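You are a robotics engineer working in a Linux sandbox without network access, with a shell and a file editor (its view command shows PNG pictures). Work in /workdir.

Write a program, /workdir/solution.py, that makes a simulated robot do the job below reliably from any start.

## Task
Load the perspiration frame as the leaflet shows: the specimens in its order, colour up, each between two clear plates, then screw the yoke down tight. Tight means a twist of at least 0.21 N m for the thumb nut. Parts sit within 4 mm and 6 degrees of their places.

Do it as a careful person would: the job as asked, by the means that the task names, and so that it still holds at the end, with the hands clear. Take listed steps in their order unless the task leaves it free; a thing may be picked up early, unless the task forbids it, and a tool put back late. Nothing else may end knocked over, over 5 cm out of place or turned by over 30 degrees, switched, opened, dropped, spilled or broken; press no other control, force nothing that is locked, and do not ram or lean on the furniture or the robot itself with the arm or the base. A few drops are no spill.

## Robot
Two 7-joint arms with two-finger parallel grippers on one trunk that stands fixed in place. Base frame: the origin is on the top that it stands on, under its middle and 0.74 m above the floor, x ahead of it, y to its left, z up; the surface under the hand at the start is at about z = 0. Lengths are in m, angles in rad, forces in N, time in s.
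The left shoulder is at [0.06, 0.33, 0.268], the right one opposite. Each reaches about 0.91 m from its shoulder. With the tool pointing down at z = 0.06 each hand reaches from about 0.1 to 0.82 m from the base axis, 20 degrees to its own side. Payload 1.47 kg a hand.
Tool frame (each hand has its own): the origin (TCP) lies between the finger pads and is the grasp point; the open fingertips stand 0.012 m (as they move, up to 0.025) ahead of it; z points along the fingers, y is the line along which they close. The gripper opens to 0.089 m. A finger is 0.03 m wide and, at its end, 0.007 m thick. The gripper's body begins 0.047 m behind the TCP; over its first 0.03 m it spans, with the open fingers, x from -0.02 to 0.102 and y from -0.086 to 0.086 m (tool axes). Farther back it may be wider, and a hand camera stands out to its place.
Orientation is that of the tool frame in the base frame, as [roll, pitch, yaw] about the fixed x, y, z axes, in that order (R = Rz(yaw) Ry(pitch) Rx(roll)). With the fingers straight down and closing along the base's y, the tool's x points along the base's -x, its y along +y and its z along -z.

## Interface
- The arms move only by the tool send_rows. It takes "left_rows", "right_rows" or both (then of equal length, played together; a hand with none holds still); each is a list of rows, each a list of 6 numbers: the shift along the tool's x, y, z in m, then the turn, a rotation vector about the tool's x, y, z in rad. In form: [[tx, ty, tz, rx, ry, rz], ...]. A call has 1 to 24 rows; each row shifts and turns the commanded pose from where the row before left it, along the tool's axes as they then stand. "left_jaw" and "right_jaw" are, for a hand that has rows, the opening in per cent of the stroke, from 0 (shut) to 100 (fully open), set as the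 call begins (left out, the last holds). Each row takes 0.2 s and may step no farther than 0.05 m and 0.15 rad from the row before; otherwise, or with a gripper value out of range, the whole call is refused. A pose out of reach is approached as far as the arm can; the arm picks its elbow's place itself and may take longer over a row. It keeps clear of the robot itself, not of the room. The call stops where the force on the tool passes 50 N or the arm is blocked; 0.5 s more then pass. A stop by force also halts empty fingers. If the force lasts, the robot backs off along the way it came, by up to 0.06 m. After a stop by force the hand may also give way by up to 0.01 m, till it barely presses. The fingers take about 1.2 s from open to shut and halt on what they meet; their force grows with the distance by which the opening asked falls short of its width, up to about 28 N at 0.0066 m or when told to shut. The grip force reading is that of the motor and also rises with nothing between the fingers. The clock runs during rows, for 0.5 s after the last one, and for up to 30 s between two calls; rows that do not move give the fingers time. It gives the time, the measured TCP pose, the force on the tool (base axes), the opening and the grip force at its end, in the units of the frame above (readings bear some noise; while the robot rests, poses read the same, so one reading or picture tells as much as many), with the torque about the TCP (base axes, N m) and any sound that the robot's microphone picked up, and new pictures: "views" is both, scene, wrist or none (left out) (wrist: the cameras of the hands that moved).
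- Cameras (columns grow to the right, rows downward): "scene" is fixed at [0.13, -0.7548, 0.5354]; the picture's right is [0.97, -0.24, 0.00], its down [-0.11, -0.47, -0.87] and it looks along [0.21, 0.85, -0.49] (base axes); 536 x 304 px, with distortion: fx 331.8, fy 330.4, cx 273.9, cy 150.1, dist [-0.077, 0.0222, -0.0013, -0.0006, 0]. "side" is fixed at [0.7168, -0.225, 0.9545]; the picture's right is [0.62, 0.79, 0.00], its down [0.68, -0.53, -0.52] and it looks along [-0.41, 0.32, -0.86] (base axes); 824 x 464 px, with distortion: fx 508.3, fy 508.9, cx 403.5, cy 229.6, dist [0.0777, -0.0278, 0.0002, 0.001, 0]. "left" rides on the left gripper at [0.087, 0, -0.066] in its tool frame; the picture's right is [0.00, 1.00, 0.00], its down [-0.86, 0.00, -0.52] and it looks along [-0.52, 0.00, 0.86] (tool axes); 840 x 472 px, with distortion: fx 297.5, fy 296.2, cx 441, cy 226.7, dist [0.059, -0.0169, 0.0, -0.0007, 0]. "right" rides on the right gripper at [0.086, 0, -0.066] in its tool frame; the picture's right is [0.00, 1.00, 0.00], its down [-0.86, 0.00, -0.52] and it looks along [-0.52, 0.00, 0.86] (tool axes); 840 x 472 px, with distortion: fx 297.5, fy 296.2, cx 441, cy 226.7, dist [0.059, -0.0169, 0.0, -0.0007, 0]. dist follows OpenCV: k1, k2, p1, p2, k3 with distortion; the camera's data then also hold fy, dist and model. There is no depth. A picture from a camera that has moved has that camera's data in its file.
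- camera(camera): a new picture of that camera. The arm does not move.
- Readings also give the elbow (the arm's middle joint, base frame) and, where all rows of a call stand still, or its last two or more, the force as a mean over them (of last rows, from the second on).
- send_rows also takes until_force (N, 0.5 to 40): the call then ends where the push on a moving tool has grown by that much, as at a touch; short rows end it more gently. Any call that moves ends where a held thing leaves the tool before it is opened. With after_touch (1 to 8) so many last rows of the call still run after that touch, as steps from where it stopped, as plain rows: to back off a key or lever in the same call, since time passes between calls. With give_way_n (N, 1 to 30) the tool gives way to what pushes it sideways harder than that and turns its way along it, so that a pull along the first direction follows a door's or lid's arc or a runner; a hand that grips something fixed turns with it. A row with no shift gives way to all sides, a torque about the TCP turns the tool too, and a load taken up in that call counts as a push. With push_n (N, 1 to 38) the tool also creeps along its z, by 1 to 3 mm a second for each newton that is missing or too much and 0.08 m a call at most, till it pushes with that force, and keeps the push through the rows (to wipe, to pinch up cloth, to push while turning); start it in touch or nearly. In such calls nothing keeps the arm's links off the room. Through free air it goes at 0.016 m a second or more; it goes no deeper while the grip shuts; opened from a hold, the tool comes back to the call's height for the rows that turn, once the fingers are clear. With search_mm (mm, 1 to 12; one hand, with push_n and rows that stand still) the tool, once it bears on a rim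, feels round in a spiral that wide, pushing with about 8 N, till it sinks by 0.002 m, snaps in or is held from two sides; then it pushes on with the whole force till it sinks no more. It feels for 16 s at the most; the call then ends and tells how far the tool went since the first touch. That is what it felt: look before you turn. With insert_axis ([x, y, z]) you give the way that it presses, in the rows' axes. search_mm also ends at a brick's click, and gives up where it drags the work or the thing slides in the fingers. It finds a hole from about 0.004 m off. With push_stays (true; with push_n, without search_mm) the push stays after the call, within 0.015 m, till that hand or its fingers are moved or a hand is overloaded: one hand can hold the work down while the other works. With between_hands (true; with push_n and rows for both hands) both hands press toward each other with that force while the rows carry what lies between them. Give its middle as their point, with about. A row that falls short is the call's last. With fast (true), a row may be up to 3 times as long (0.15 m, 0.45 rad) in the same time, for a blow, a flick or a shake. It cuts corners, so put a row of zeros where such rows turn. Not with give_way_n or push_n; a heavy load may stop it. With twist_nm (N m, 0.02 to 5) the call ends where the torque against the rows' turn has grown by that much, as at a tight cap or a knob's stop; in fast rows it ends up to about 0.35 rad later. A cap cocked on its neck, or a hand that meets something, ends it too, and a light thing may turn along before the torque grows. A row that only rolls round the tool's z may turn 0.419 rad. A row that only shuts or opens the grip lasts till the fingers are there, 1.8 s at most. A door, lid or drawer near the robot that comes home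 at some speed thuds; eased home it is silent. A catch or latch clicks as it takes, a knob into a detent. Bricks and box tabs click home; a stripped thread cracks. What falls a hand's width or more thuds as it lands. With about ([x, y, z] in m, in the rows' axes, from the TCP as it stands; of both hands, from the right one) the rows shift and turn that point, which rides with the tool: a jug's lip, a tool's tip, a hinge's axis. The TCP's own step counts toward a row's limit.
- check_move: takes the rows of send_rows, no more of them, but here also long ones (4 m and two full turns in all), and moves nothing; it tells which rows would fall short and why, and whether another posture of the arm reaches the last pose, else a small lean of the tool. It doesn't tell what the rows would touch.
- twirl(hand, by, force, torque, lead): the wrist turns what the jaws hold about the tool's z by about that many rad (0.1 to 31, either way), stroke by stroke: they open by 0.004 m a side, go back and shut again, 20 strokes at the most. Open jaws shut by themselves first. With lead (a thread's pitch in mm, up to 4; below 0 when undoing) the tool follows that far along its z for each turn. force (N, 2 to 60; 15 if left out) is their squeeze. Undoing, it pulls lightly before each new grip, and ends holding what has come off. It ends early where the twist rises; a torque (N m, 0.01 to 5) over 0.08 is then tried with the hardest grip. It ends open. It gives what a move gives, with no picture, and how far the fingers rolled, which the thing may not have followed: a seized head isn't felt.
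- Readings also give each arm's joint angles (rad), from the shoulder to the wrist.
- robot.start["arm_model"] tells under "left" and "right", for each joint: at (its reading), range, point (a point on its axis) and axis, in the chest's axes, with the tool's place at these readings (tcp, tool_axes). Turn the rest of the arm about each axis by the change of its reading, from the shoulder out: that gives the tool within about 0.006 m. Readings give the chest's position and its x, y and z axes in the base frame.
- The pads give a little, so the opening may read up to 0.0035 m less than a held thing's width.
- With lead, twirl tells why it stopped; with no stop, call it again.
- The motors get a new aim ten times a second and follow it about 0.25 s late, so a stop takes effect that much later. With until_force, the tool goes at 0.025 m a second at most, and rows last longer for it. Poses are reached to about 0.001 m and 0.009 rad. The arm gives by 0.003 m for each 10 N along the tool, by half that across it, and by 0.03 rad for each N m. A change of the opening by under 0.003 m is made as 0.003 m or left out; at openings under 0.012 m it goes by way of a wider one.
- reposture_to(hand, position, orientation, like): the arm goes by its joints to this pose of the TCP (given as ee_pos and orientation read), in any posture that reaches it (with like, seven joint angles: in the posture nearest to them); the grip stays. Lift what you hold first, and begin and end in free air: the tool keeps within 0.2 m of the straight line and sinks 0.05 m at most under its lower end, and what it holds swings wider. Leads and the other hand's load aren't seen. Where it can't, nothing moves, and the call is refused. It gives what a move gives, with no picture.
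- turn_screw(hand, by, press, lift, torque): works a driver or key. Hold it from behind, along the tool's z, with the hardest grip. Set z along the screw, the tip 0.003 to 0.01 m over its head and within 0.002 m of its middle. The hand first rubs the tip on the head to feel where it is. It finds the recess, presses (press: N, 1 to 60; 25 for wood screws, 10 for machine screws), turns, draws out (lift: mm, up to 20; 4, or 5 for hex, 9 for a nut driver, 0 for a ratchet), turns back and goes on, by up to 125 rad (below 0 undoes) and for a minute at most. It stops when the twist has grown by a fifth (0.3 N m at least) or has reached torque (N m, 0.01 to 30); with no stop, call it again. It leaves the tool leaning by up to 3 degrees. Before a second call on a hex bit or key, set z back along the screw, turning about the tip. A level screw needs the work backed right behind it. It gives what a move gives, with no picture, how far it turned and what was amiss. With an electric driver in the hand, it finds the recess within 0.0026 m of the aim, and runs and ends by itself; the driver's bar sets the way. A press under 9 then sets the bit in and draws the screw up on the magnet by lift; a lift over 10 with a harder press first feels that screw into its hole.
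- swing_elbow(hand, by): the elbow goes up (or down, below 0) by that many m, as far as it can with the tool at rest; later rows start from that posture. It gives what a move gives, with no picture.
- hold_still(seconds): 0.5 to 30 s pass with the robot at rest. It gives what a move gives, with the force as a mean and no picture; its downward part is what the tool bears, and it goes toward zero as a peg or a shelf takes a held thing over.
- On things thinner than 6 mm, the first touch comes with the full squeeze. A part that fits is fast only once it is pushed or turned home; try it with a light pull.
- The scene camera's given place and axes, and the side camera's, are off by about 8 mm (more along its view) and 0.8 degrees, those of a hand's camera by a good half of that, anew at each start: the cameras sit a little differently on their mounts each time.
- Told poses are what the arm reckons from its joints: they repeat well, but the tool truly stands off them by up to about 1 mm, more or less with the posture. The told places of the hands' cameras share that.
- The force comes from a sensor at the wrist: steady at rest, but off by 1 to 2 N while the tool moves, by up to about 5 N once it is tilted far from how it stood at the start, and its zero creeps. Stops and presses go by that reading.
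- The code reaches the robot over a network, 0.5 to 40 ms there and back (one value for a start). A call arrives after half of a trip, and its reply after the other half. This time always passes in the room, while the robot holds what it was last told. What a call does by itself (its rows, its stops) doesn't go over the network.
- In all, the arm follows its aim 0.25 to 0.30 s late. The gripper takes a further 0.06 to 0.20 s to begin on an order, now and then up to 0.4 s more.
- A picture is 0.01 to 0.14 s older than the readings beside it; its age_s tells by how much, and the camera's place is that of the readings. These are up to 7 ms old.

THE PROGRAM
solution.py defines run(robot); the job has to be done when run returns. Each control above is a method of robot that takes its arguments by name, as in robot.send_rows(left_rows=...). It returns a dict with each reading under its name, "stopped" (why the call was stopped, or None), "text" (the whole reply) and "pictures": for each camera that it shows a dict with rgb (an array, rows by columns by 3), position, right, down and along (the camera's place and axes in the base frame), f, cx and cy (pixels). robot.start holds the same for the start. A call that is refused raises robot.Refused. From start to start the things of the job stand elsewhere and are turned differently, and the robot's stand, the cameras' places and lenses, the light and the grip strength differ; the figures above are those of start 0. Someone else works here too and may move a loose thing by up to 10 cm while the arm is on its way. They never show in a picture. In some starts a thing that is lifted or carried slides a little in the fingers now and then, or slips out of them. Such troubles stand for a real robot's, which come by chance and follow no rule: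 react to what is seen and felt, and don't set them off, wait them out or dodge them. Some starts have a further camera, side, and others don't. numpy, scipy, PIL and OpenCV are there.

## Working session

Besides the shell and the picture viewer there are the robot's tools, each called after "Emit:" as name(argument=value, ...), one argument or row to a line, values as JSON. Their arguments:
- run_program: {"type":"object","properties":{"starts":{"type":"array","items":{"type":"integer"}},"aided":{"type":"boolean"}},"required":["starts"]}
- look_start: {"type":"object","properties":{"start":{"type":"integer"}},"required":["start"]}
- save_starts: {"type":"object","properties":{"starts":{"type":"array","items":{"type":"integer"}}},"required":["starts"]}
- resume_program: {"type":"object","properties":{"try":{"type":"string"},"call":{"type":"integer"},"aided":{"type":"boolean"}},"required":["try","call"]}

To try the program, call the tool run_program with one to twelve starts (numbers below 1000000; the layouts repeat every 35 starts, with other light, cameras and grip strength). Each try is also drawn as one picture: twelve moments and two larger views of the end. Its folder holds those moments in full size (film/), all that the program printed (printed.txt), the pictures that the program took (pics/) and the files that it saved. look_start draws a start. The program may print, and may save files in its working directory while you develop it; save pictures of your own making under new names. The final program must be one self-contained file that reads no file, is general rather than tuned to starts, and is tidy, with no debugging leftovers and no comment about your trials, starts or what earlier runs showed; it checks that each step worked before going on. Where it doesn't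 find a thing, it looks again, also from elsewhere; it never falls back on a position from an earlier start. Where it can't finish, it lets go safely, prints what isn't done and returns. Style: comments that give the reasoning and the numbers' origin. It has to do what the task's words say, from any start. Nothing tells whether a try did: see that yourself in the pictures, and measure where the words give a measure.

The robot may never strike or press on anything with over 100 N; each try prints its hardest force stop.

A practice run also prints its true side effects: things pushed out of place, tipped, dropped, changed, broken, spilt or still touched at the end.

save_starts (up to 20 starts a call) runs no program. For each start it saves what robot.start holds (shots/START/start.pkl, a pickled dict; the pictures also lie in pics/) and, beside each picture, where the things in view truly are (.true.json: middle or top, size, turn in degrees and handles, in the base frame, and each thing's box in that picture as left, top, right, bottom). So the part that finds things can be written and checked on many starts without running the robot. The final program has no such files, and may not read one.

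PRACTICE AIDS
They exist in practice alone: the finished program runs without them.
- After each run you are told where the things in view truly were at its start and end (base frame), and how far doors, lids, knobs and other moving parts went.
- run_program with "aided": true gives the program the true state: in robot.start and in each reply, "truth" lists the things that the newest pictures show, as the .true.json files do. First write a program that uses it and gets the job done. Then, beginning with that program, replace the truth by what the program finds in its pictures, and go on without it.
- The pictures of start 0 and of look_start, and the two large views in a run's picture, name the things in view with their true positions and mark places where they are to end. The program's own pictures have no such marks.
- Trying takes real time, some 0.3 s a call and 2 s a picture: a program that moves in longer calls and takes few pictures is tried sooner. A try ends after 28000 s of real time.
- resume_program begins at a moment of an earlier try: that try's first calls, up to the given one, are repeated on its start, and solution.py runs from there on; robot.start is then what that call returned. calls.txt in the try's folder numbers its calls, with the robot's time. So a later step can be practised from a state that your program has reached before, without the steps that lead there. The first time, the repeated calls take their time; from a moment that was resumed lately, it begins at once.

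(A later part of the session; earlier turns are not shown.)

View /workdir/view/lay1.png

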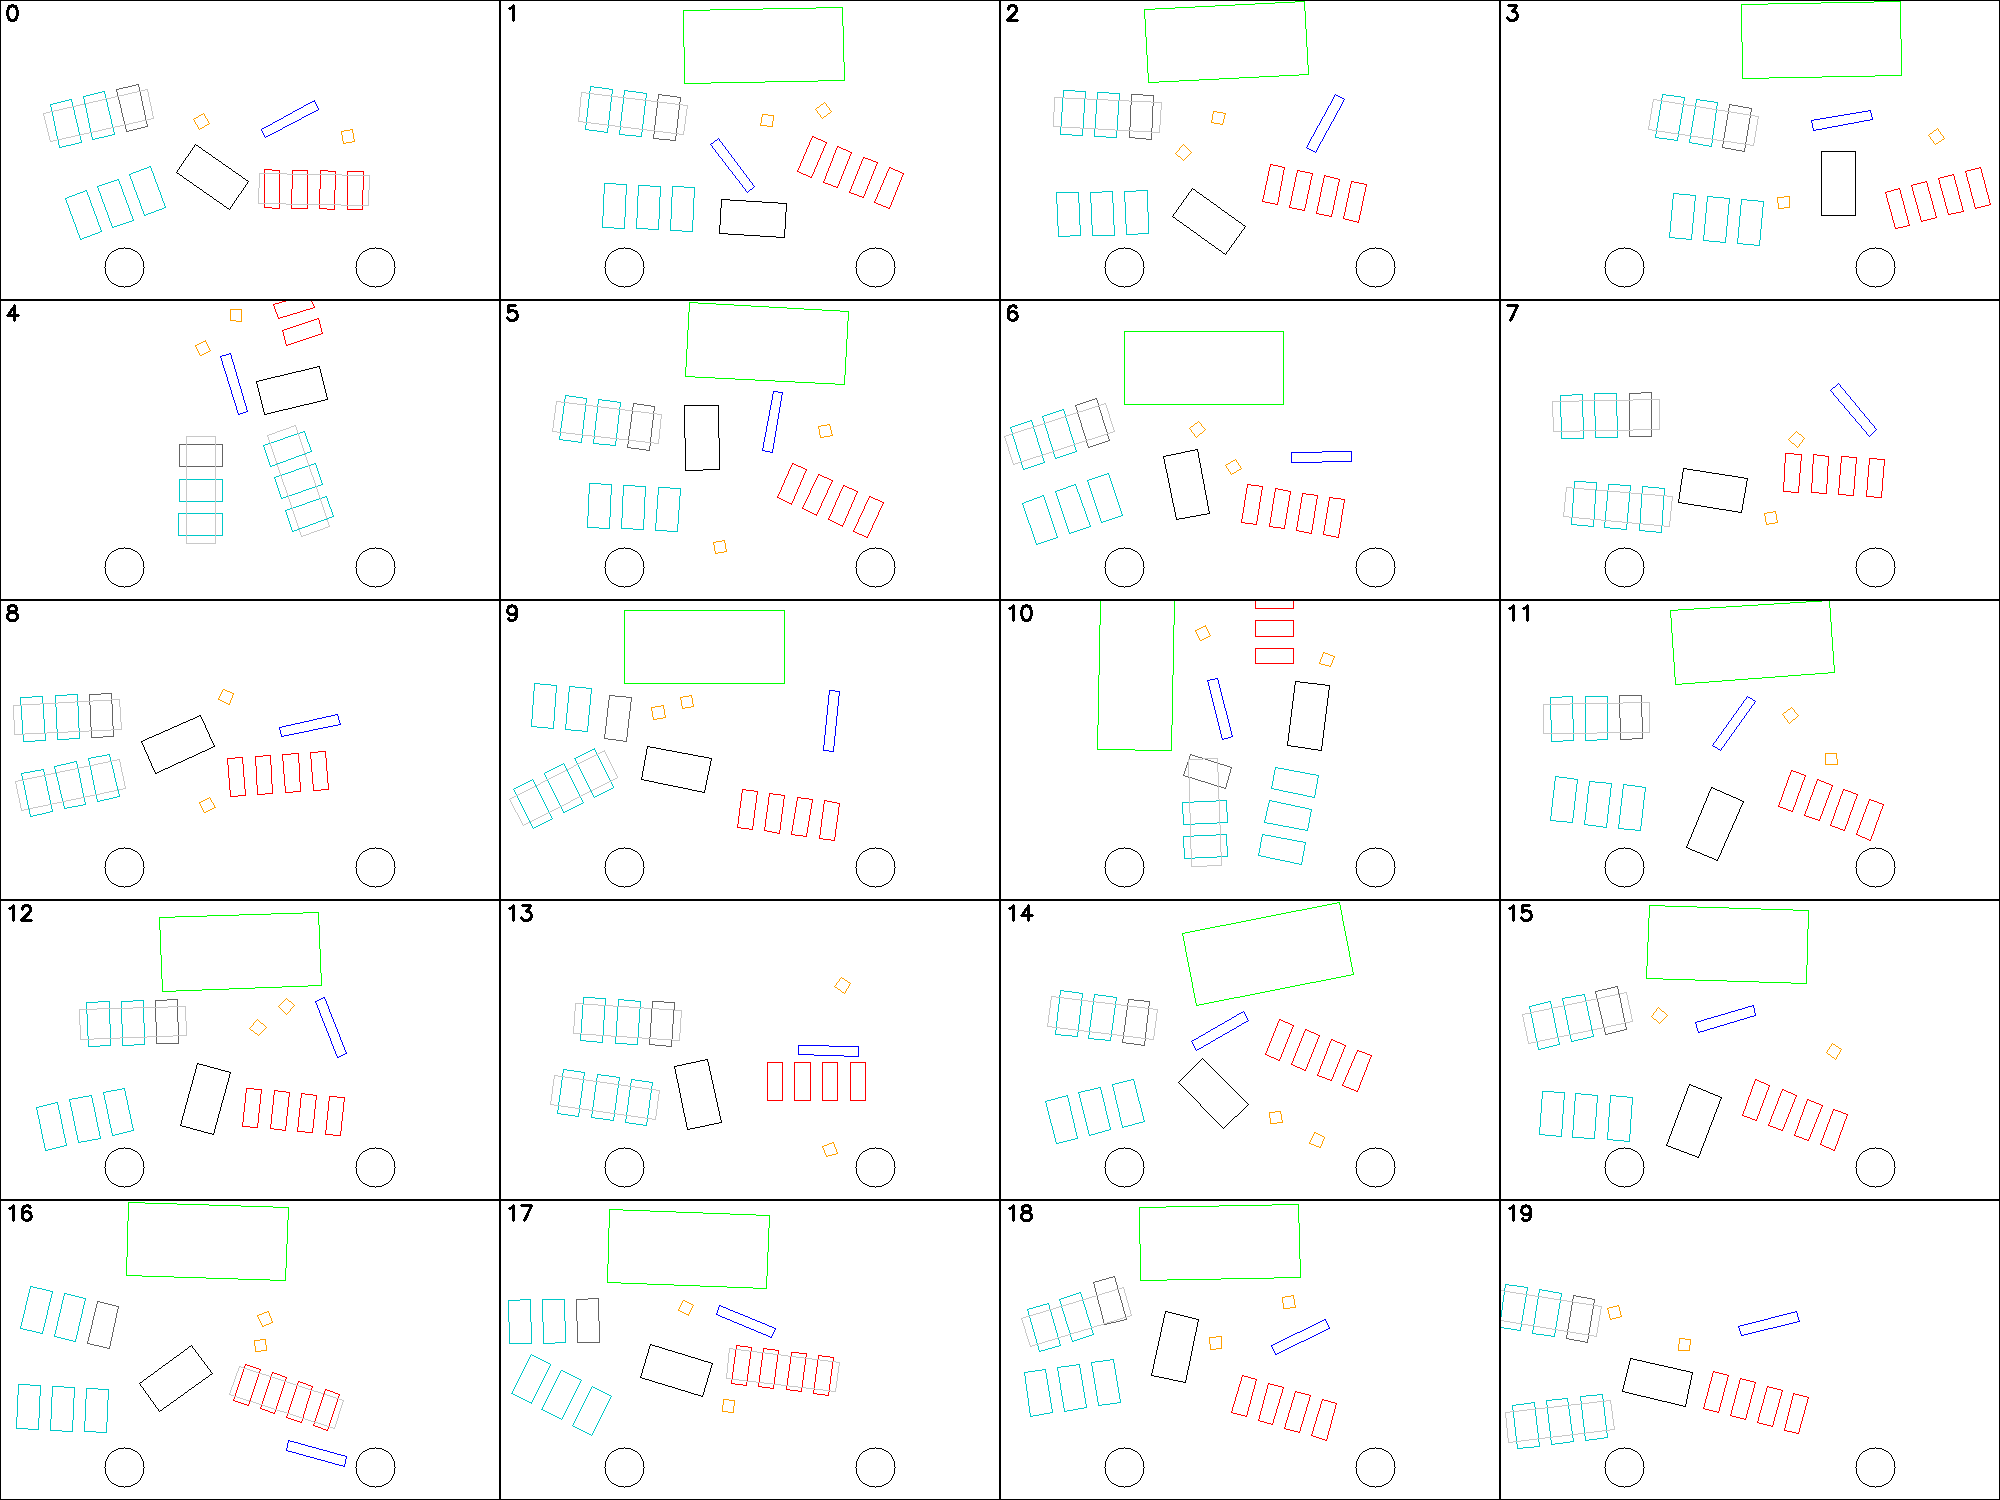

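View /workdir/view/lay2.png

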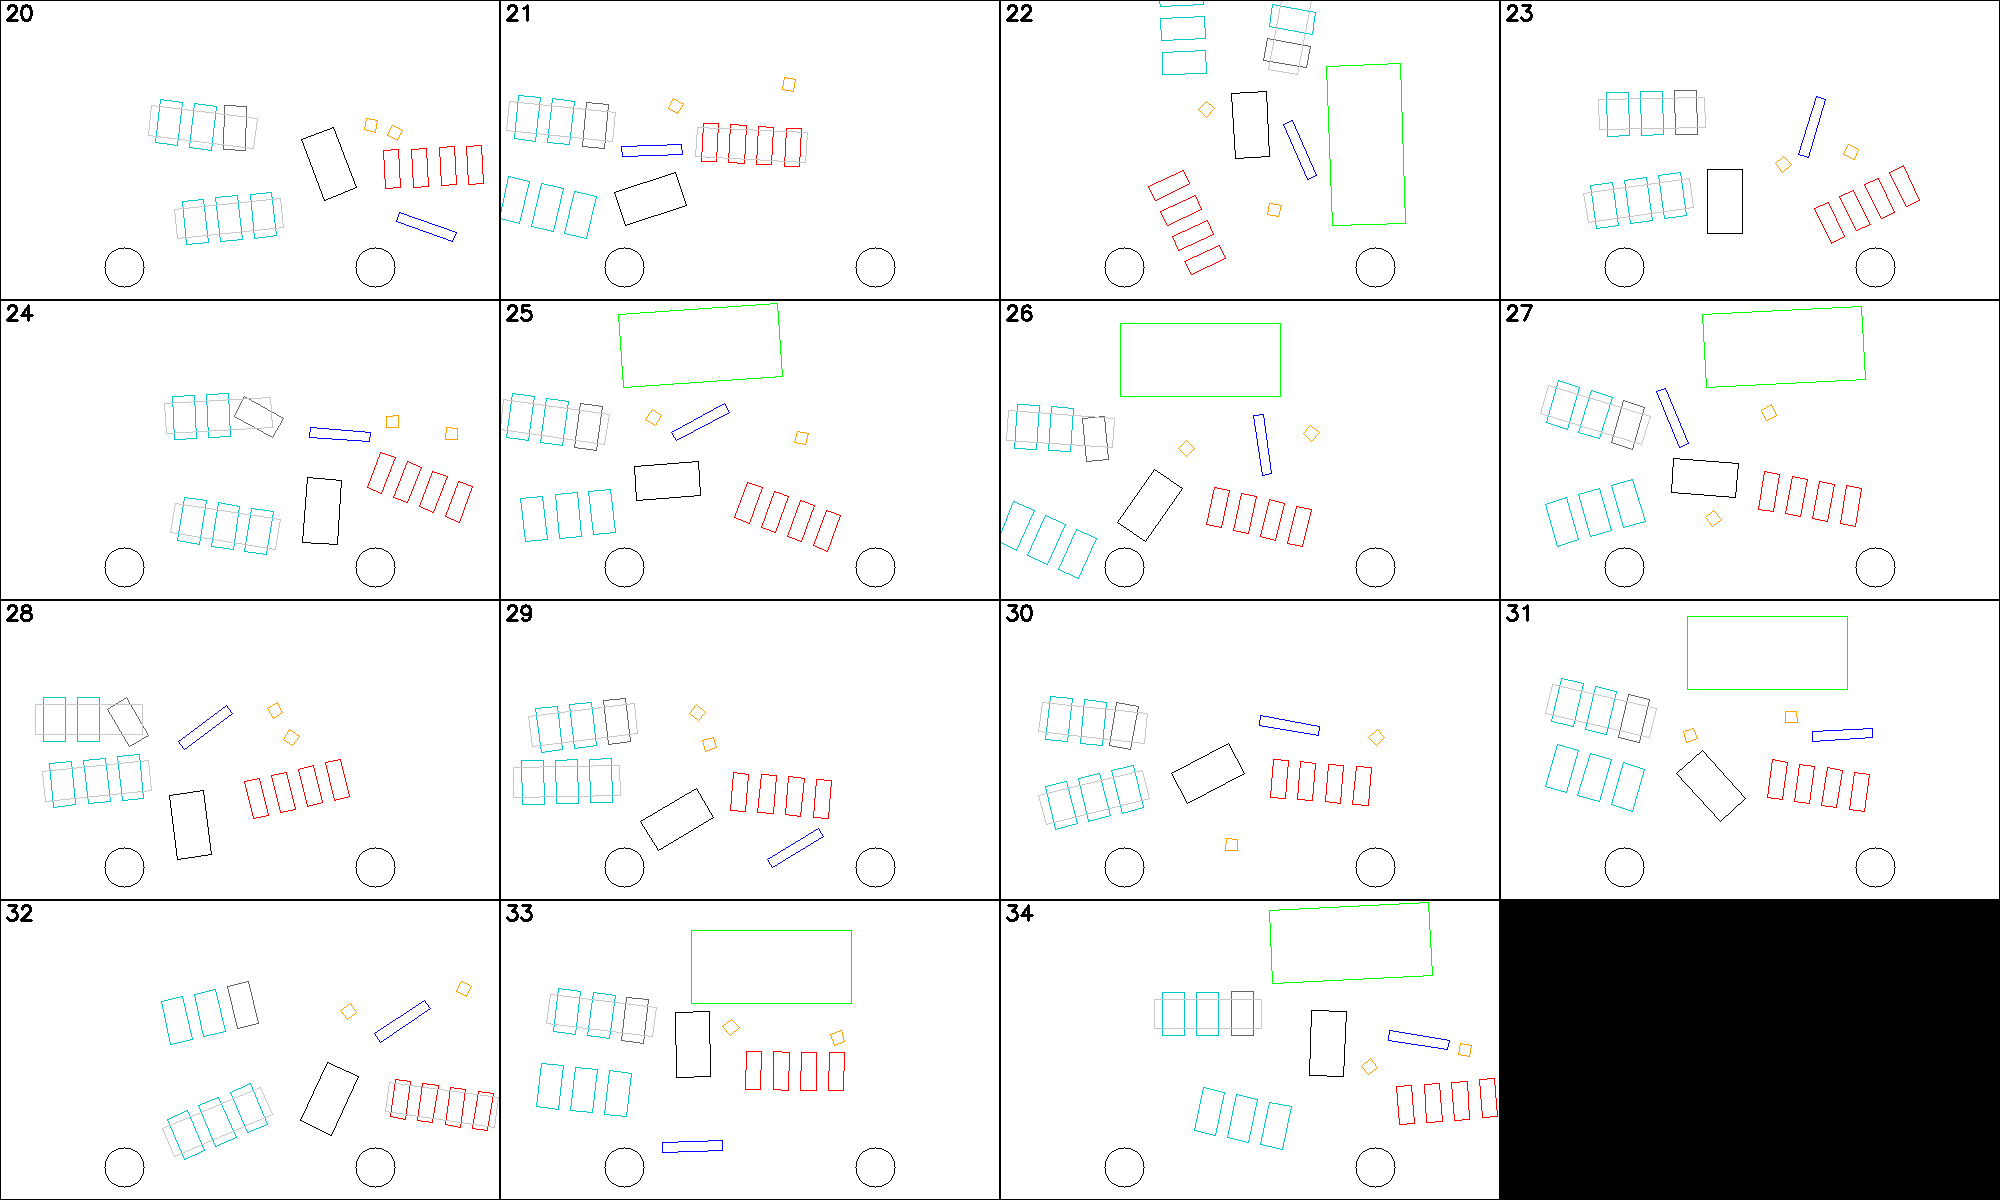

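```bash
cd /workdir; python3 -c "
import cv2,numpy as np,pickle
def tile(ss,cam,w,h,n):
    T=[]
    for s in ss:
        im=cv2.imread(f'shots/{s}/pics/000_{cam}.png'); im=cv2.resize(im,(w,h),interpolation=cv2.INTER_AREA); cv2.putText(im,str(s),(5,20),0,0.7,(0,255,255),2); T.append(im)
    return np.vstack([np.hstack(T[i:i+n]) for i in range(0,len(T),n)])
cv2.imwrite('view/sides.png',tile([1,2,3,4,5,6,7,8,9,10,20,22],'side',640,360,3))
for s in range(35):
    st=pickle.load(open(f'shots/{s}/start.pkl','rb'))
    print(s,[(c,p['rgb'].shape[:2],p['f'],np.round(p['position'],2).tolist() if c in('scene','side') else '') for c,p in st['pictures'].items()])
"
```

```text
0 [('scene', (304, 536), 331.8, [0.13, -0.75, 0.54]), ('right', (472, 840), 297.5, ''), ('left', (472, 840), 297.5, ''), ('side', (464, 824), 508.3, [0.72, -0.22, 0.95])]
1 [('scene', (304, 536), 381.7, [0.02, -0.93, 0.36]), ('right', (472, 840), 297.5, ''), ('left', (472, 840), 297.5, ''), ('side', (464, 824), 614.5, [0.16, 0.83, 0.74])]
2 [('scene', (304, 536), 310.6, [0.47, 0.97, 0.53]), ('right', (472, 840), 297.5, ''), ('left', (472, 840), 297.5, ''), ('side', (464, 824), 519.1, [0.08, 0.06, 1.14])]
3 [('scene', (304, 536), 389.5, [0.54, -1.21, 0.37]), ('right', (472, 840), 297.5, ''), ('left', (472, 840), 297.5, ''), ('side', (464, 824), 547.8, [0.08, -0.19, 1.2])]
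4 [('scene', (304, 536), 389.5, [1.65, -0.69, 0.5]), ('right', (472, 840), 297.5, ''), ('left', (472, 840), 297.5, ''), ('side', (464, 824), 614.5, [1.86, -0.67, 1.1])]
5 [('scene', (304, 536), 389.5, [0.35, -1.14, 0.71]), ('right', (472, 840), 297.5, ''), ('left', (472, 840), 297.5, ''), ('side', (464, 824), 614.5, [-0.52, 1.34, 1.06])]
6 [('scene', (304, 536), 389.5, [0.32, 1.44, 0.61]), ('right', (472, 840), 297.5, ''), ('left', (472, 840), 297.5, ''), ('side', (464, 824), 614.5, [-0.89, 1.56, 1.54])]
7 [('scene', (304, 536), 334.4, [0.1, -0.8, 0.57]), ('right', (472, 840), 297.5, ''), ('left', (472, 840), 297.5, ''), ('side', (464, 824), 614.5, [0.66, -0.92, 0.95])]
8 [('scene', (304, 536), 389.5, [0.1, -0.71, 0.42]), ('right', (472, 840), 297.5, ''), ('left', (472, 840), 297.5, ''), ('side', (464, 824), 485.1, [0.73, -0.22, 0.93])]
9 [('scene', (304, 536), 389.5, [-0.43, 0.84, 0.43]), ('right', (472, 840), 297.5, ''), ('left', (472, 840), 297.5, ''), ('side', (464, 824), 514.8, [0.61, 0.87, 1.26])]
10 [('scene', (304, 536), 389.5, [1.52, -0.64, 0.69]), ('right', (472, 840), 297.5, ''), ('left', (472, 840), 297.5, ''), ('side', (464, 824), 614.5, [1.6, -0.66, 1.31])]
11 [('scene', (304, 536), 389.5, [0.07, -0.82, 0.52]), ('right', (472, 840), 297.5, ''), ('left', (472, 840), 297.5, ''), ('side', (464, 824), 614.5, [0.38, -0.95, 1.03])]
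12 [('scene', (304, 536), 389.5, [0.09, 1.38, 0.49]), ('right', (472, 840), 297.5, ''), ('left', (472, 840), 297.5, ''), ('side', (464, 824), 614.5, [-0.68, 1.7, 1.42])]
13 [('scene', (304, 536), 329.2, [0.4, -0.76, 0.48]), ('right', (472, 840), 297.5, ''), ('left', (472, 840), 297.5, ''), ('side', (464, 824), 550.5, [0.08, 0.79, 0.76])]
14 [('scene', (304, 536), 339.5, [0.16, -0.78, 0.55]), ('right', (472, 840), 297.5, ''), ('left', (472, 840), 297.5, ''), ('side', (464, 824), 614.5, [0.61, -0.75, 1.13])]
15 [('scene', (304, 536), 359.8, [0.04, 1.04, 0.56]), ('right', (472, 840), 297.5, ''), ('left', (472, 840), 297.5, ''), ('side', (464, 824), 396.4, [0.72, 0.67, 0.86])]
16 [('scene', (304, 536), 341.7, [0.12, 1.07, 0.56]), ('right', (472, 840), 297.5, ''), ('left', (472, 840), 297.5, ''), ('side', (464, 824), 402.6, [0.64, 0.84, 0.8])]
17 [('scene', (304, 536), 389.5, [0.01, 1.12, 0.35]), ('right', (472, 840), 297.5, ''), ('left', (472, 840), 297.5, ''), ('side', (464, 824), 556.8, [0.72, -0.41, 0.78])]
18 [('scene', (304, 536), 362.5, [0.11, -0.73, 0.41]), ('right', (472, 840), 297.5, ''), ('left', (472, 840), 297.5, ''), ('side', (464, 824), 614.5, [-0.48, 0.91, 0.97])]
19 [('scene', (304, 536), 389.5, [0.03, 1.19, 0.39]), ('right', (472, 840), 297.5, ''), ('left', (472, 840), 297.5, ''), ('side', (464, 824), 614.5, [-0.17, 1.71, 1.03])]
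20 [('scene', (304, 536), 387.4, [0.4, -1.18, 0.55]), ('right', (472, 840), 297.5, ''), ('left', (472, 840), 297.5, ''), ('side', (464, 824), 513.5, [-0.12, 0.26, 1.01])]
21 [('scene', (304, 536), 360.6, [0.09, 1.15, 0.43]), ('right', (472, 840), 297.5, ''), ('left', (472, 840), 297.5, ''), ('side', (464, 824), 614.5, [-0.26, 1.56, 1.13])]
22 [('scene', (304, 536), 389.5, [1.28, 0.57, 0.35]), ('right', (472, 840), 297.5, ''), ('left', (472, 840), 297.5, ''), ('side', (464, 824), 614.5, [1.39, 0.59, 0.97])]
23 [('scene', (304, 536), 336.6, [0.66, 0.83, 0.35]), ('right', (472, 840), 297.5, ''), ('left', (472, 840), 297.5, ''), ('side', (464, 824), 614.5, [-0.18, 0.4, 0.91])]
24 [('scene', (304, 536), 300.0, [0.56, 0.62, 0.57]), ('right', (472, 840), 297.5, ''), ('left', (472, 840), 297.5, ''), ('side', (464, 824), 489.5, [0.04, -0.52, 1.14])]
25 [('scene', (304, 536), 347.0, [0.39, -0.7, 0.58]), ('right', (472, 840), 297.5, ''), ('left', (472, 840), 297.5, ''), ('side', (464, 824), 563.6, [-0.3, 0.82, 0.76])]
26 [('scene', (304, 536), 389.5, [-0.56, 1.62, 0.83]), ('right', (472, 840), 297.5, ''), ('left', (472, 840), 297.5, ''), ('side', (464, 824), 441.1, [0.25, 0.98, 0.79])]
27 [('scene', (304, 536), 336.2, [0.18, -0.79, 0.54]), ('right', (472, 840), 297.5, ''), ('left', (472, 840), 297.5, ''), ('side', (464, 824), 614.5, [0.67, -0.96, 0.85])]
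28 [('scene', (304, 536), 389.5, [0.67, -0.69, 0.39]), ('right', (472, 840), 297.5, ''), ('left', (472, 840), 297.5, ''), ('side', (464, 824), 539.3, [-0.07, 0.84, 0.76])]
29 [('scene', (304, 536), 318.8, [0.28, -0.64, 0.57]), ('right', (472, 840), 297.5, ''), ('left', (472, 840), 297.5, ''), ('side', (464, 824), 614.5, [-0.64, 1.33, 1.02])]
30 [('scene', (304, 536), 380.7, [0.2, -0.88, 0.33]), ('right', (472, 840), 297.5, ''), ('left', (472, 840), 297.5, ''), ('side', (464, 824), 614.5, [0.03, 0.1, 1.15])]
31 [('scene', (304, 536), 359.6, [0.33, -0.85, 0.35]), ('right', (472, 840), 297.5, ''), ('left', (472, 840), 297.5, ''), ('side', (464, 824), 602.4, [-0.1, 0.92, 0.54])]
32 [('scene', (304, 536), 326.6, [0.71, 0.62, 0.45]), ('right', (472, 840), 297.5, ''), ('left', (472, 840), 297.5, ''), ('side', (464, 824), 489.9, [0.08, -1.07, 0.77])]
33 [('scene', (304, 536), 342.4, [0.13, -0.72, 0.42]), ('right', (472, 840), 297.5, ''), ('left', (472, 840), 297.5, ''), ('side', (464, 824), 559.2, [-0.04, 0.78, 0.8])]
34 [('scene', (304, 536), 389.5, [0.73, -1.5, 0.49]), ('right', (472, 840), 297.5, ''), ('left', (472, 840), 297.5, ''), ('side', (464, 824), 481.9, [0.14, -1.06, 0.8])]
```

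View /workdir/view/sides.png

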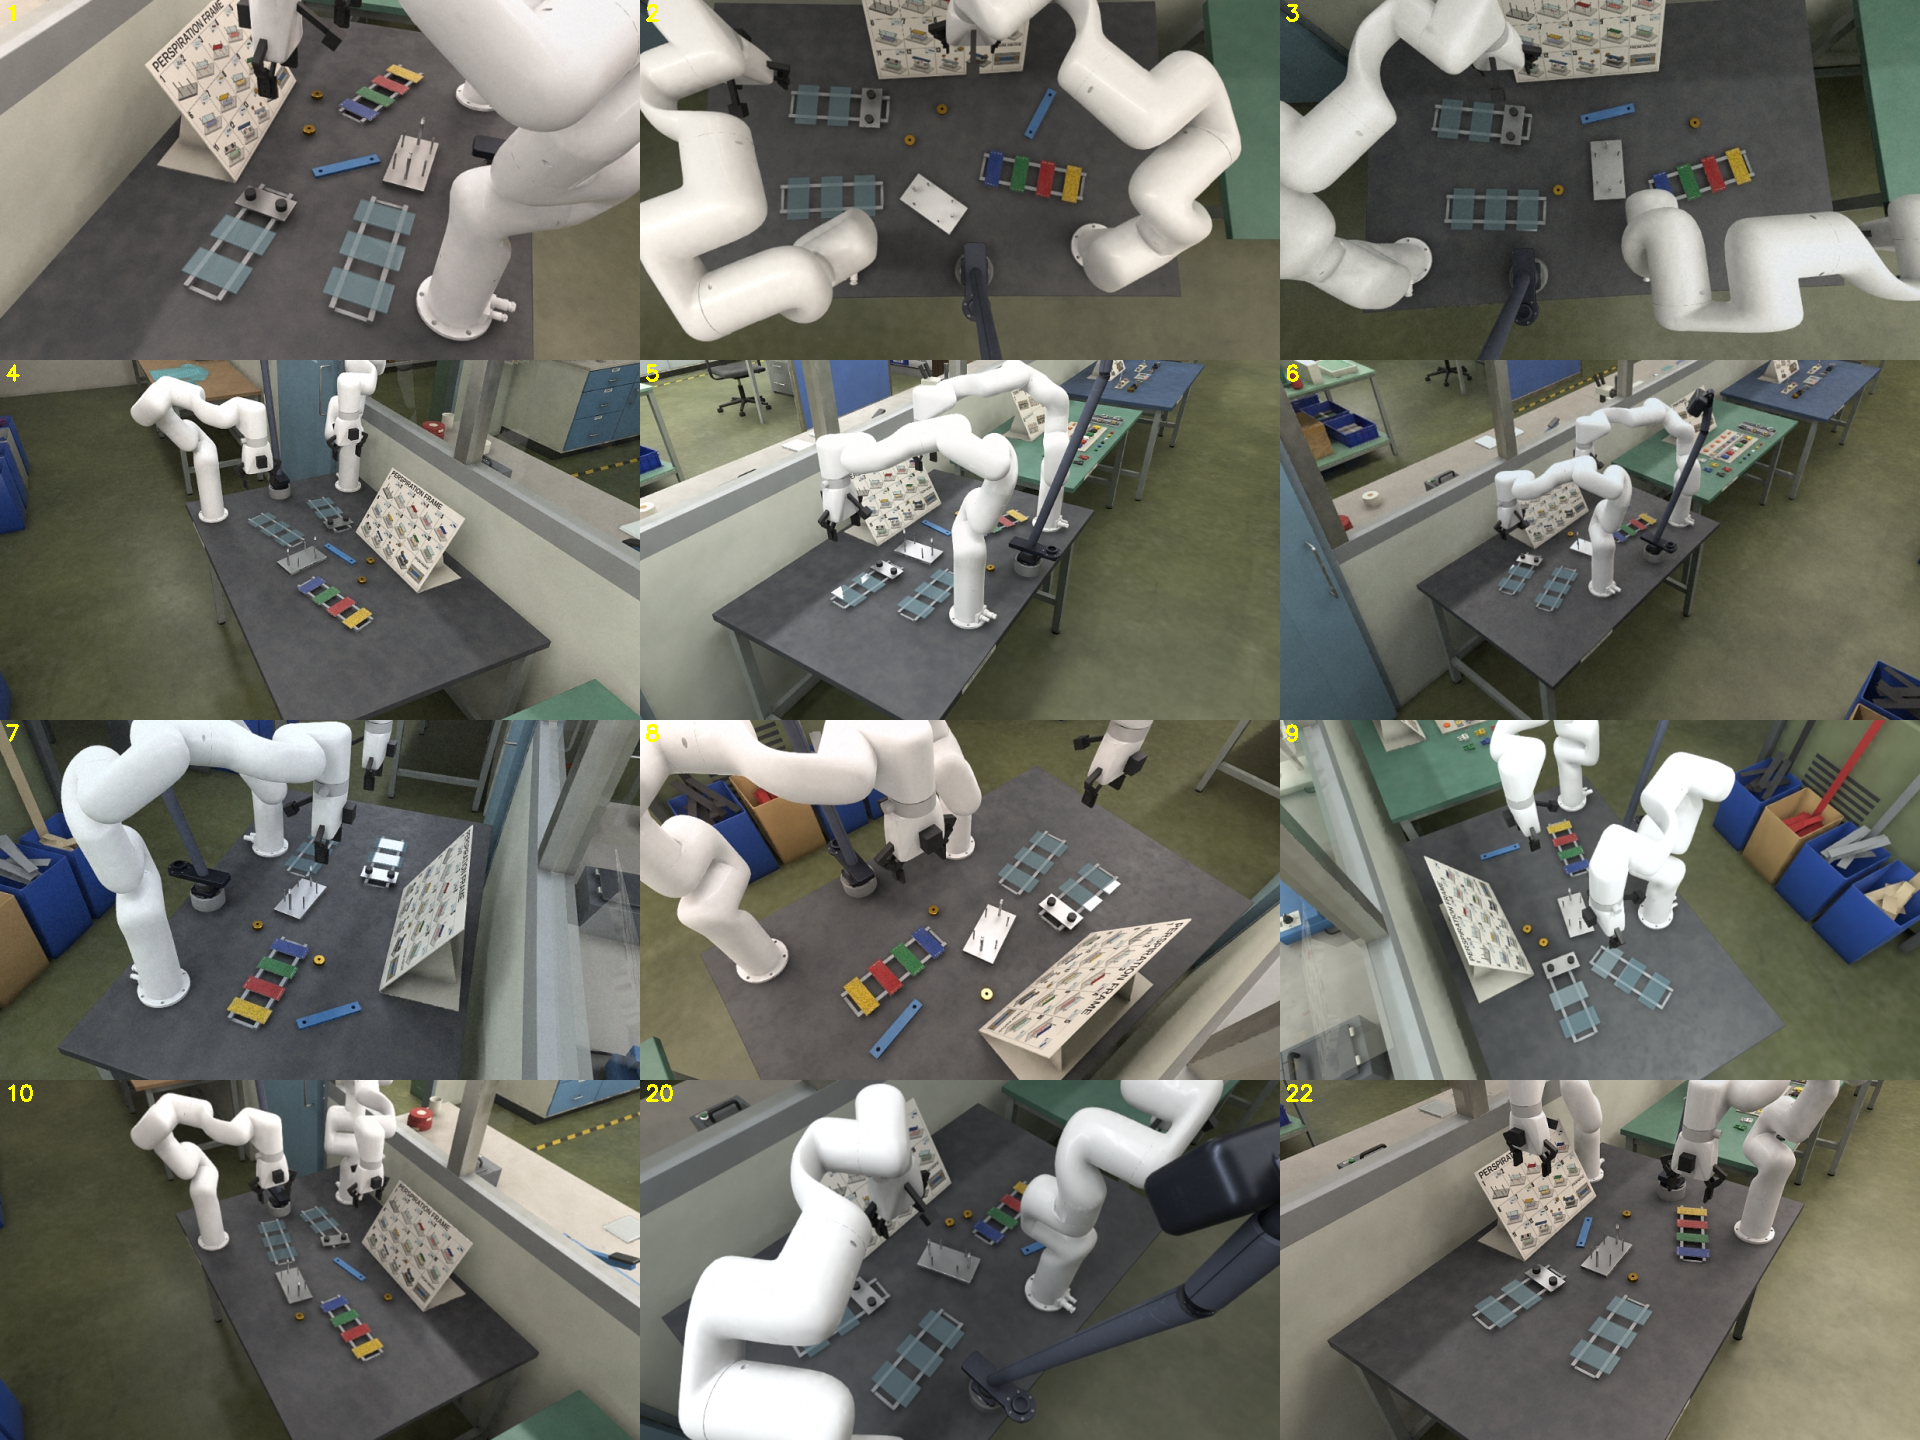

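```bash
cd /workdir; mkdir -p dev; cat > dev/lib0.py <<'E'
import numpy as np, cv2, pickle, time
from scipy.spatial.transform import Rotation as Rot

def down(yaw, lean=0.0):
    """tool pointing down; yaw 0: camera looks toward +x. lean>0 tips the fingers forward."""
    return Rot.from_euler('z', yaw).as_matrix() @ Rot.from_euler('y', -lean).as_matrix() @ np.diag([-1., 1., -1.])

class Bot:
    def __init__(s, robot):
        s.r = robot; s.st = dict(robot.start); s.log = []
    def upd(s, rep):
        for k, v in rep.items():
            s.st[k] = v
        return rep
    def pose(s, h):
        return np.array(s.st[h + '_ee_pos'], float), Rot.from_euler('xyz', s.st[h + '_orientation']).as_matrix()
    def rows(s, h, p, R, step=0.045, turn=0.14, start=None):
        p0, R0 = start if start else s.pose(h)
        rv = Rot.from_matrix(R0.T @ R).as_rotvec()
        n = max(1, int(np.ceil(max(np.linalg.norm(p - p0) / step, np.linalg.norm(rv) / turn))))
        out = []
        for i in range(n):
            Ri = R0 @ Rot.from_rotvec(rv * i / n).as_matrix()
            out.append(list(Ri.T @ (p - p0) / n) + list(rv / n))
        return [[float(x) for x in r] for r in out]
    def move(s, h, p, R=None, jaw=None, step=0.045, **kw):
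        if R is None: R = s.pose(h)[1]
        rows = s.rows(h, np.array(p, float), R, step)
        for i in range(0, len(rows), 24):
            a = {h + '_rows': rows[i:i + 24]}
            if jaw is not None: a[h + '_jaw'] = jaw
            rep = s.upd(s.r.send_rows(**a, **kw))
            if rep['stopped']:
                print('STOP', rep['stopped']); break
        return rep
    def jaw(s, h, gap):
        return s.upd(s.r.send_rows(**{h + '_rows': [[0.] * 6], h + '_jaw': float(np.clip(gap / 0.0889 * 100, 0, 100))}))
    def snap(s, cam, tag=''):
        rep = s.r.camera(camera=cam)
        pic = dict(rep['pictures'][cam]); pic['tag'] = tag; pic['cam'] = cam
        pic['state'] = {k: v for k, v in s.st.items() if k not in ('pictures', 'arm_model')}
        pic['truth'] = rep.get('truth')
        s.log.append(pic)
        return rep
    def save(s):
        pickle.dump(s.log, open('log.pkl', 'wb'))
E
cat > dev/ex1.py <<'E'

def run(robot):
    b = Bot(robot)
    print(robot.start.get('truth'))
    print([a for a in dir(robot) if not a.startswith('__')])
    rep = b.move('right', [0.50, -0.0, 0.33], down(0, 0.35)); print(rep['text']); print(list(rep))
    rep = b.snap('right', 'leaf'); print(rep['text']); print(list(rep))
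    b.move('right', [0.50, -0.0, 0.25], down(0, 0.45)); b.snap('right', 'leaf2')
    b.move('right', [0.36, 0.1, 0.22], down(0)); b.snap('right', 'base')
    b.move('right', [0.32, 0.1, 0.15], down(np.radians(55))); b.snap('right', 'base2')
    b.move('right', [0.31, 0.09, 0.15], down(np.radians(-35))); b.snap('right', 'base3')
    b.move('right', [0.30, -0.17, 0.15], down(0)); b.snap('right', 'spec')
    b.move('right', [0.41, -0.258, 0.06], down(0)); b.snap('right', 'nut')
    b.move('right', [0.44, -0.105, 0.07], down(0)); b.snap('right', 'yoke')
    b.move('left', [0.48, 0.33, 0.1], down(0.2)); b.snap('left', 'press')
    print(robot.check_move(left_rows=[[0.5,0,0,0,0,0],[-1.3,0,0,0,0,0]]))
    b.save()
E
cat dev/lib0.py dev/ex1.py > solution.py
```

```text
(no output)
```

Emit:
run_program(
  starts=[0],
  aided=true,
)

```text
start 0: the program ran to its end; ended at 18 s after 19 calls; force stops 0; side effects: none; picture: runs/003_start0/film.png
truly, at the start (base frame, m): frame base middle [0.297, 0.099, 0.045], turned -125.0 degrees; acrylic plate middle [0.26, 0.269, 0.015], turned 20.0 degrees; webbing specimen middle [0.263, -0.204, 0.013], turned -1.0 degrees; acrylic plate middle [0.228, 0.354, 0.015], turned 20.0 degrees; webbing specimen middle [0.266, -0.058, 0.013], turned -1.0 degrees; acrylic plate middle [0.197, 0.438, 0.015], turned 20.0 degrees; webbing specimen middle [0.262, -0.277, 0.013], turned -1.0 degrees; acrylic plate middle [0.459, 0.398, 0.015], turned 13.0 degrees; webbing specimen middle [0.265, -0.131, 0.013], turned -1.0 degrees; acrylic plate middle [0.438, 0.485, 0.015], turned 13.0 degrees; pressure plate middle [0.479, 0.31, 0.023], turned 13.0 degrees; yoke bar middle [0.449, -0.105, 0.004], turned -62.0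 degrees; thumb nut middle [0.404, -0.258, 0.008], turned 9.0 degrees; thumb nut middle [0.443, 0.128, 0.008], turned -60.0 degrees; plate rest middle [0.459, 0.398, 0.006], turned -77.0 degrees; plate rest middle [0.264, -0.168, 0.006], turned -91.0 degrees
truly, at the end (base frame, m): frame base middle [0.297, 0.099, 0.045], turned -125.0 degrees; acrylic plate middle [0.26, 0.269, 0.015], turned 20.0 degrees; webbing specimen middle [0.263, -0.204, 0.013], turned -1.0 degrees; acrylic plate middle [0.228, 0.354, 0.015], turned 20.0 degrees; webbing specimen middle [0.266, -0.058, 0.013], turned -1.0 degrees; acrylic plate middle [0.197, 0.438, 0.015], turned 20.0 degrees; webbing specimen middle [0.262, -0.277, 0.013], turned -1.0 degrees; acrylic plate middle [0.459, 0.398, 0.015], turned 13.0 degrees; webbing specimen middle [0.265, -0.131, 0.013], turned -1.0 degrees; acrylic plate middle [0.438, 0.485, 0.015], turned 13.0 degrees; pressure plate middle [0.479, 0.31, 0.023], turned 13.0 degrees; yoke bar middle [0.449, -0.105, 0.004], turned -62.0 degrees; thumb nut middle [0.404, -0.258, 0.008], turned 9.0 degrees; thumb nut middle [0.443, 0.128, 0.008], turned -60.0 degrees; plate rest middle [0.459, 0.398, 0.006], turned -77.0 degrees; plate rest middle [0.264, -0.168, 0.006], turned -91.0 degrees
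 pose from here)", 'left hand would fall short': "row 1, 2 (row 1: the arm would meet the robot's body; short by 0.304 m and 0.0 rad; no clear posture reaches the last pose from here)", 'truth': [{'name': 'frame base', 'centre': [0.297, 0.099, 0.045], 'size': [0.17, 0.09, 0.09], 'yaw': -125.0, 'tilt': 0, 'foot_top_z': [0.0, 0.09]}, {'name': 'acrylic plate', 'centre': [0.26, 0.269, 0.015], 'size': [0.115, 0.058, 0.005], 'yaw': 20.0, 'tilt': 0, 'foot_top_z': [0.012, 0.017]}, {'name': 'webbing specimen', 'centre': [0.263, -0.204, 0.013], 'size': [0.1, 0.04, 0.002], 'yaw': -1.0, 'tilt': 0, 'foot_top_z': [0.012, 0.015]}, {'name': 'acrylic plate', 'centre': [0.228, 0.354, 0.015], 'size': [0.115, 0.058, 0.005], 'yaw': 20.0, 'tilt': 0, 'foot_top_z': [0.012, 0.017]}, {'name': 'webbing specimen', 'centre': [0.266, -0.058, 0.013], 'size': [0.1, 0.04, 0.002], 'yaw': -1.0, 'tilt': 0, 'foot_top_z': [0.012, 0.015]}, {'name': 'acrylic plate', 'centre': [0.197, 0.438, 0.015], 'size': [0.115, 0.058, 0.005], 'yaw': 20.0, 'tilt': 0, 'foot_top_z': [0.012, 0.017]}, {'name': 'webbing specimen', 'centre': [0.262, -0.277, 0.013], 'size': [0.1, 0.04, 0.002], 'yaw': -1.0, 'tilt': 0, 'foot_top_z': [0.012, 0.015]}, {'name': 'acrylic plate', 'centre': [0.459, 0.398, 0.015], 'size': [0.115, 0.058, 0.005], 'yaw': 13.0, 'tilt': 0, 'foot_top_z': [0.012, 0.017]}, {'name': 'webbing specimen', 'centre': [0.265, -0.131, 0.013], 'size': [0.1, 0.04, 0.002], 'yaw': -1.0, 'tilt': 0, 'foot_top_z': [0.012, 0.015]}, {'name': 'acrylic plate', 'centre': [0.438, 0.485, 0.015], 'size': [0.115, 0.058, 0.005], 'yaw': 13.0, 'tilt': 0, 'foot_top_z': [0.012, 0.017]}, {'name': 'pressure plate', 'centre': [0.479, 0.31, 0.023], 'size': [0.115, 0.058, 0.022], 'yaw': 13.0, 'tilt': 0, 'foot_top_z': [0.012, 0.034]}, {'name': 'yoke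 bar', 'centre': [0.449, -0.105, 0.004], 'size': [0.158, 0.026, 0.008], 'yaw': -62.0, 'tilt': 0, 'foot_top_z': [0.0, 0.008]}, {'name': 'thumb nut', 'centre': [0.404, -0.258, 0.008], 'size': [0.03, 0.03, 0.016], 'yaw': 9.0, 'tilt': 0, 'foot_top_z': [0.0, 0.016]}, {'name': 'thumb nut', 'centre': [0.443, 0.128, 0.008], 'size': [0.03, 0.03, 0.016], 'yaw': -60.0, 'tilt': 0, 'foot_top_z': [0.0, 0.016]}, {'name': 'plate rest', 'centre': [0.459, 0.398, 0.006], 'size': [0.28, 0.078, 0.012], 'yaw': -77.0, 'tilt': 0, 'foot_top_z': [0.0, 0.012]}, {'name': 'plate rest', 'centre': [0.264, -0.168, 0.006], 'size': [0.29, 0.078, 0.012], 'yaw': -91.0, 'tilt': 0, 'foot_top_z': [0.0, 0.012]}], 'pictures': {}}
```

```bash
cd /workdir; ls runs/003_start0 runs/003_start0/pics; cat runs/003_start0/calls.txt | cut -c1-200; cut -c1-420 runs/003_start0/printed.txt | tail -n +2
```

```text
runs/003_start0:
calls.txt
film
film.png
log.pkl
pics
printed.txt
solution.py

runs/003_start0/pics:
000_left.json
000_left.png
000_right.json
000_right.png
000_scene.json
000_scene.png
000_side.json
000_side.png
002_right.json
002_right.png
004_right.json
004_right.png
006_right.json
006_right.png
009_right.json
009_right.png
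011_right.json
011_right.png
014_right.json
014_right.png
016_right.json
016_right.png
018_right.json
018_right.png
021_left.json
021_left.png
1 1.4 s send_rows
2 1.4 s camera
3 2.4 s send_rows
4 2.4 s camera
5 4.6 s send_rows
6 4.6 s camera
7 7.4 s send_rows
8 7.5 s camera
9 10.4 s send_rows
10 10.4 s camera
11 13.0 s send_rows
12 13.0 s camera
13 14.4 s send_rows
14 14.4 s camera
15 16.5 s send_rows
16 16.5 s camera
17 18.1 s send_rows
18 18.1 s camera
19 18.1 s check_move
['Refused', '_answer', '_n', 'start']
t: 1.4
left_ee_pos: [0.4851, 0.4542, 0.2726]
left_orientation: [3.14, -0.002, -3.142]
left_ft_force: [0.1, 0.0, -0.1]
left_torque: [0.01, 0.02, 0.0]
left_finger_gap: 0.0888
left_finger_force: 0.2
left_joint angles: [-1.475, -0.267, 1.084, 2.032, 0.248, 1.248, 2.655]
left_elbow: [0.101, 0.2722, 0.5571]
right_ee_pos: [0.4999, 0.0008, 0.3303]
right_orientation: [-3.14, 0.344, 3.138]
right_ft_force: [0.2, 0.0, -0.1]
right_torque: [0.0, 0.01, 0.0]
right_finger_gap: 0.0888
right_finger_force: 0.1
right_joint angles: [0.843, 0.035, -0.117, 1.798, -0.257, 1.065, -2.314]
right_elbow: [0.1061, -0.287, 0.5591]
right joints allow a turn about the tool's z of: [5.236, -0.698]
chest position: [0.0001, 0.0001, 0.2681]
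chest axes: [[1.0, 0.0, 0.0], [0.0, 1.0, 0.0], [0.0, 0.0, 1.0]]
['stopped', 'text', 't', 'left_ee_pos', 'left_orientation', 'left_ft_force', 'left_torque', 'left_finger_gap', 'left_finger_force', 'left_joint angles', 'left_elbow', 'right_ee_pos', 'right_orientation', 'right_ft_force', 'right_torque', 'right_finger_gap', 'right_finger_force', 'right_joint angles', 'right_elbow', "right joints allow a turn about the tool's z of", 'chest position', 'chest axes', 'truth', 'pictures']
taken
['stopped', 'text', 'taken', 'truth', 'pictures']
{'stopped': None, 'text': "left hand would fall short: row 1, 2 (row 1: the arm would meet the robot's body; short by 0.304 m and 0.0 rad; no clear posture reaches the last pose from here)", 'left hand would fall short': "row 1, 2 (row 1: the arm would meet the robot's body; short by 0.304 m and 0.0 rad; no clear posture reaches the last pose from here)", 'truth': [{'name': 'frame base', 'centre': [0.297, 0.099, 0.04
```

View /workdir/runs/003_start0/pics/004_right.png

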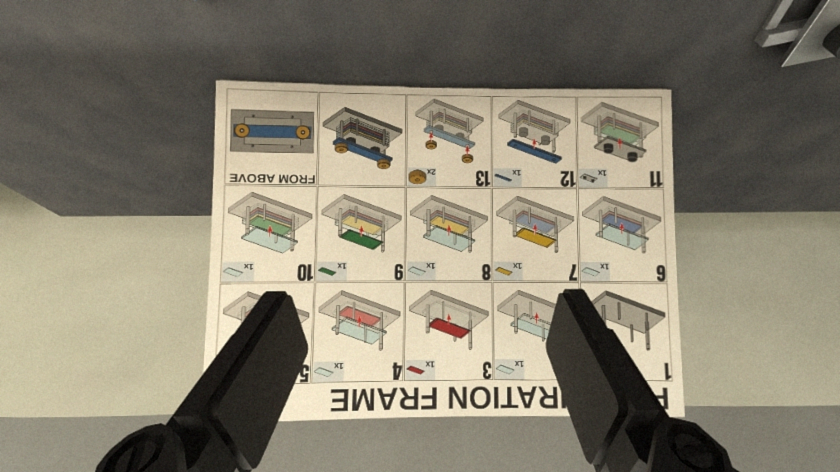

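```bash
cd /workdir; cat > tools/mont.py <<'E'
import sys,cv2,numpy as np
def mont(ims,n,out,scale=1.0):
    ims=[cv2.resize(i,None,fx=scale,fy=scale,interpolation=cv2.INTER_AREA if scale<1 else cv2.INTER_CUBIC) if scale!=1 else i for i in ims]
    h=max(i.shape[0] for i in ims);w=max(i.shape[1] for i in ims)
    ims=[cv2.copyMakeBorder(i,0,h-i.shape[0],0,w-i.shape[1],cv2.BORDER_CONSTANT) for i in ims]
    while len(ims)%n: ims.append(np.zeros_like(ims[0]))
    cv2.imwrite(out,np.vstack([np.hstack(ims[i:i+n]) for i in range(0,len(ims),n)]))
if __name__=='__main__':
    out,n,scale=sys.argv[1],int(sys.argv[2]),float(sys.argv[3])
    ims=[]
    for f in sys.argv[4:]:
        im=cv2.imread(f); cv2.putText(im,f.split('/')[-1][:-4],(5,18),0,0.6,(0,255,255),2); ims.append(im)
    mont(ims,n,out,scale)
E
cd runs/003_start0/pics; python3 ../../../tools/mont.py /workdir/view/a.png 2 1 006_right.png 009_right.png 011_right.png 014_right.png 016_right.png 018_right.png 021_left.png 002_right.png
```

```text
(no output)
```

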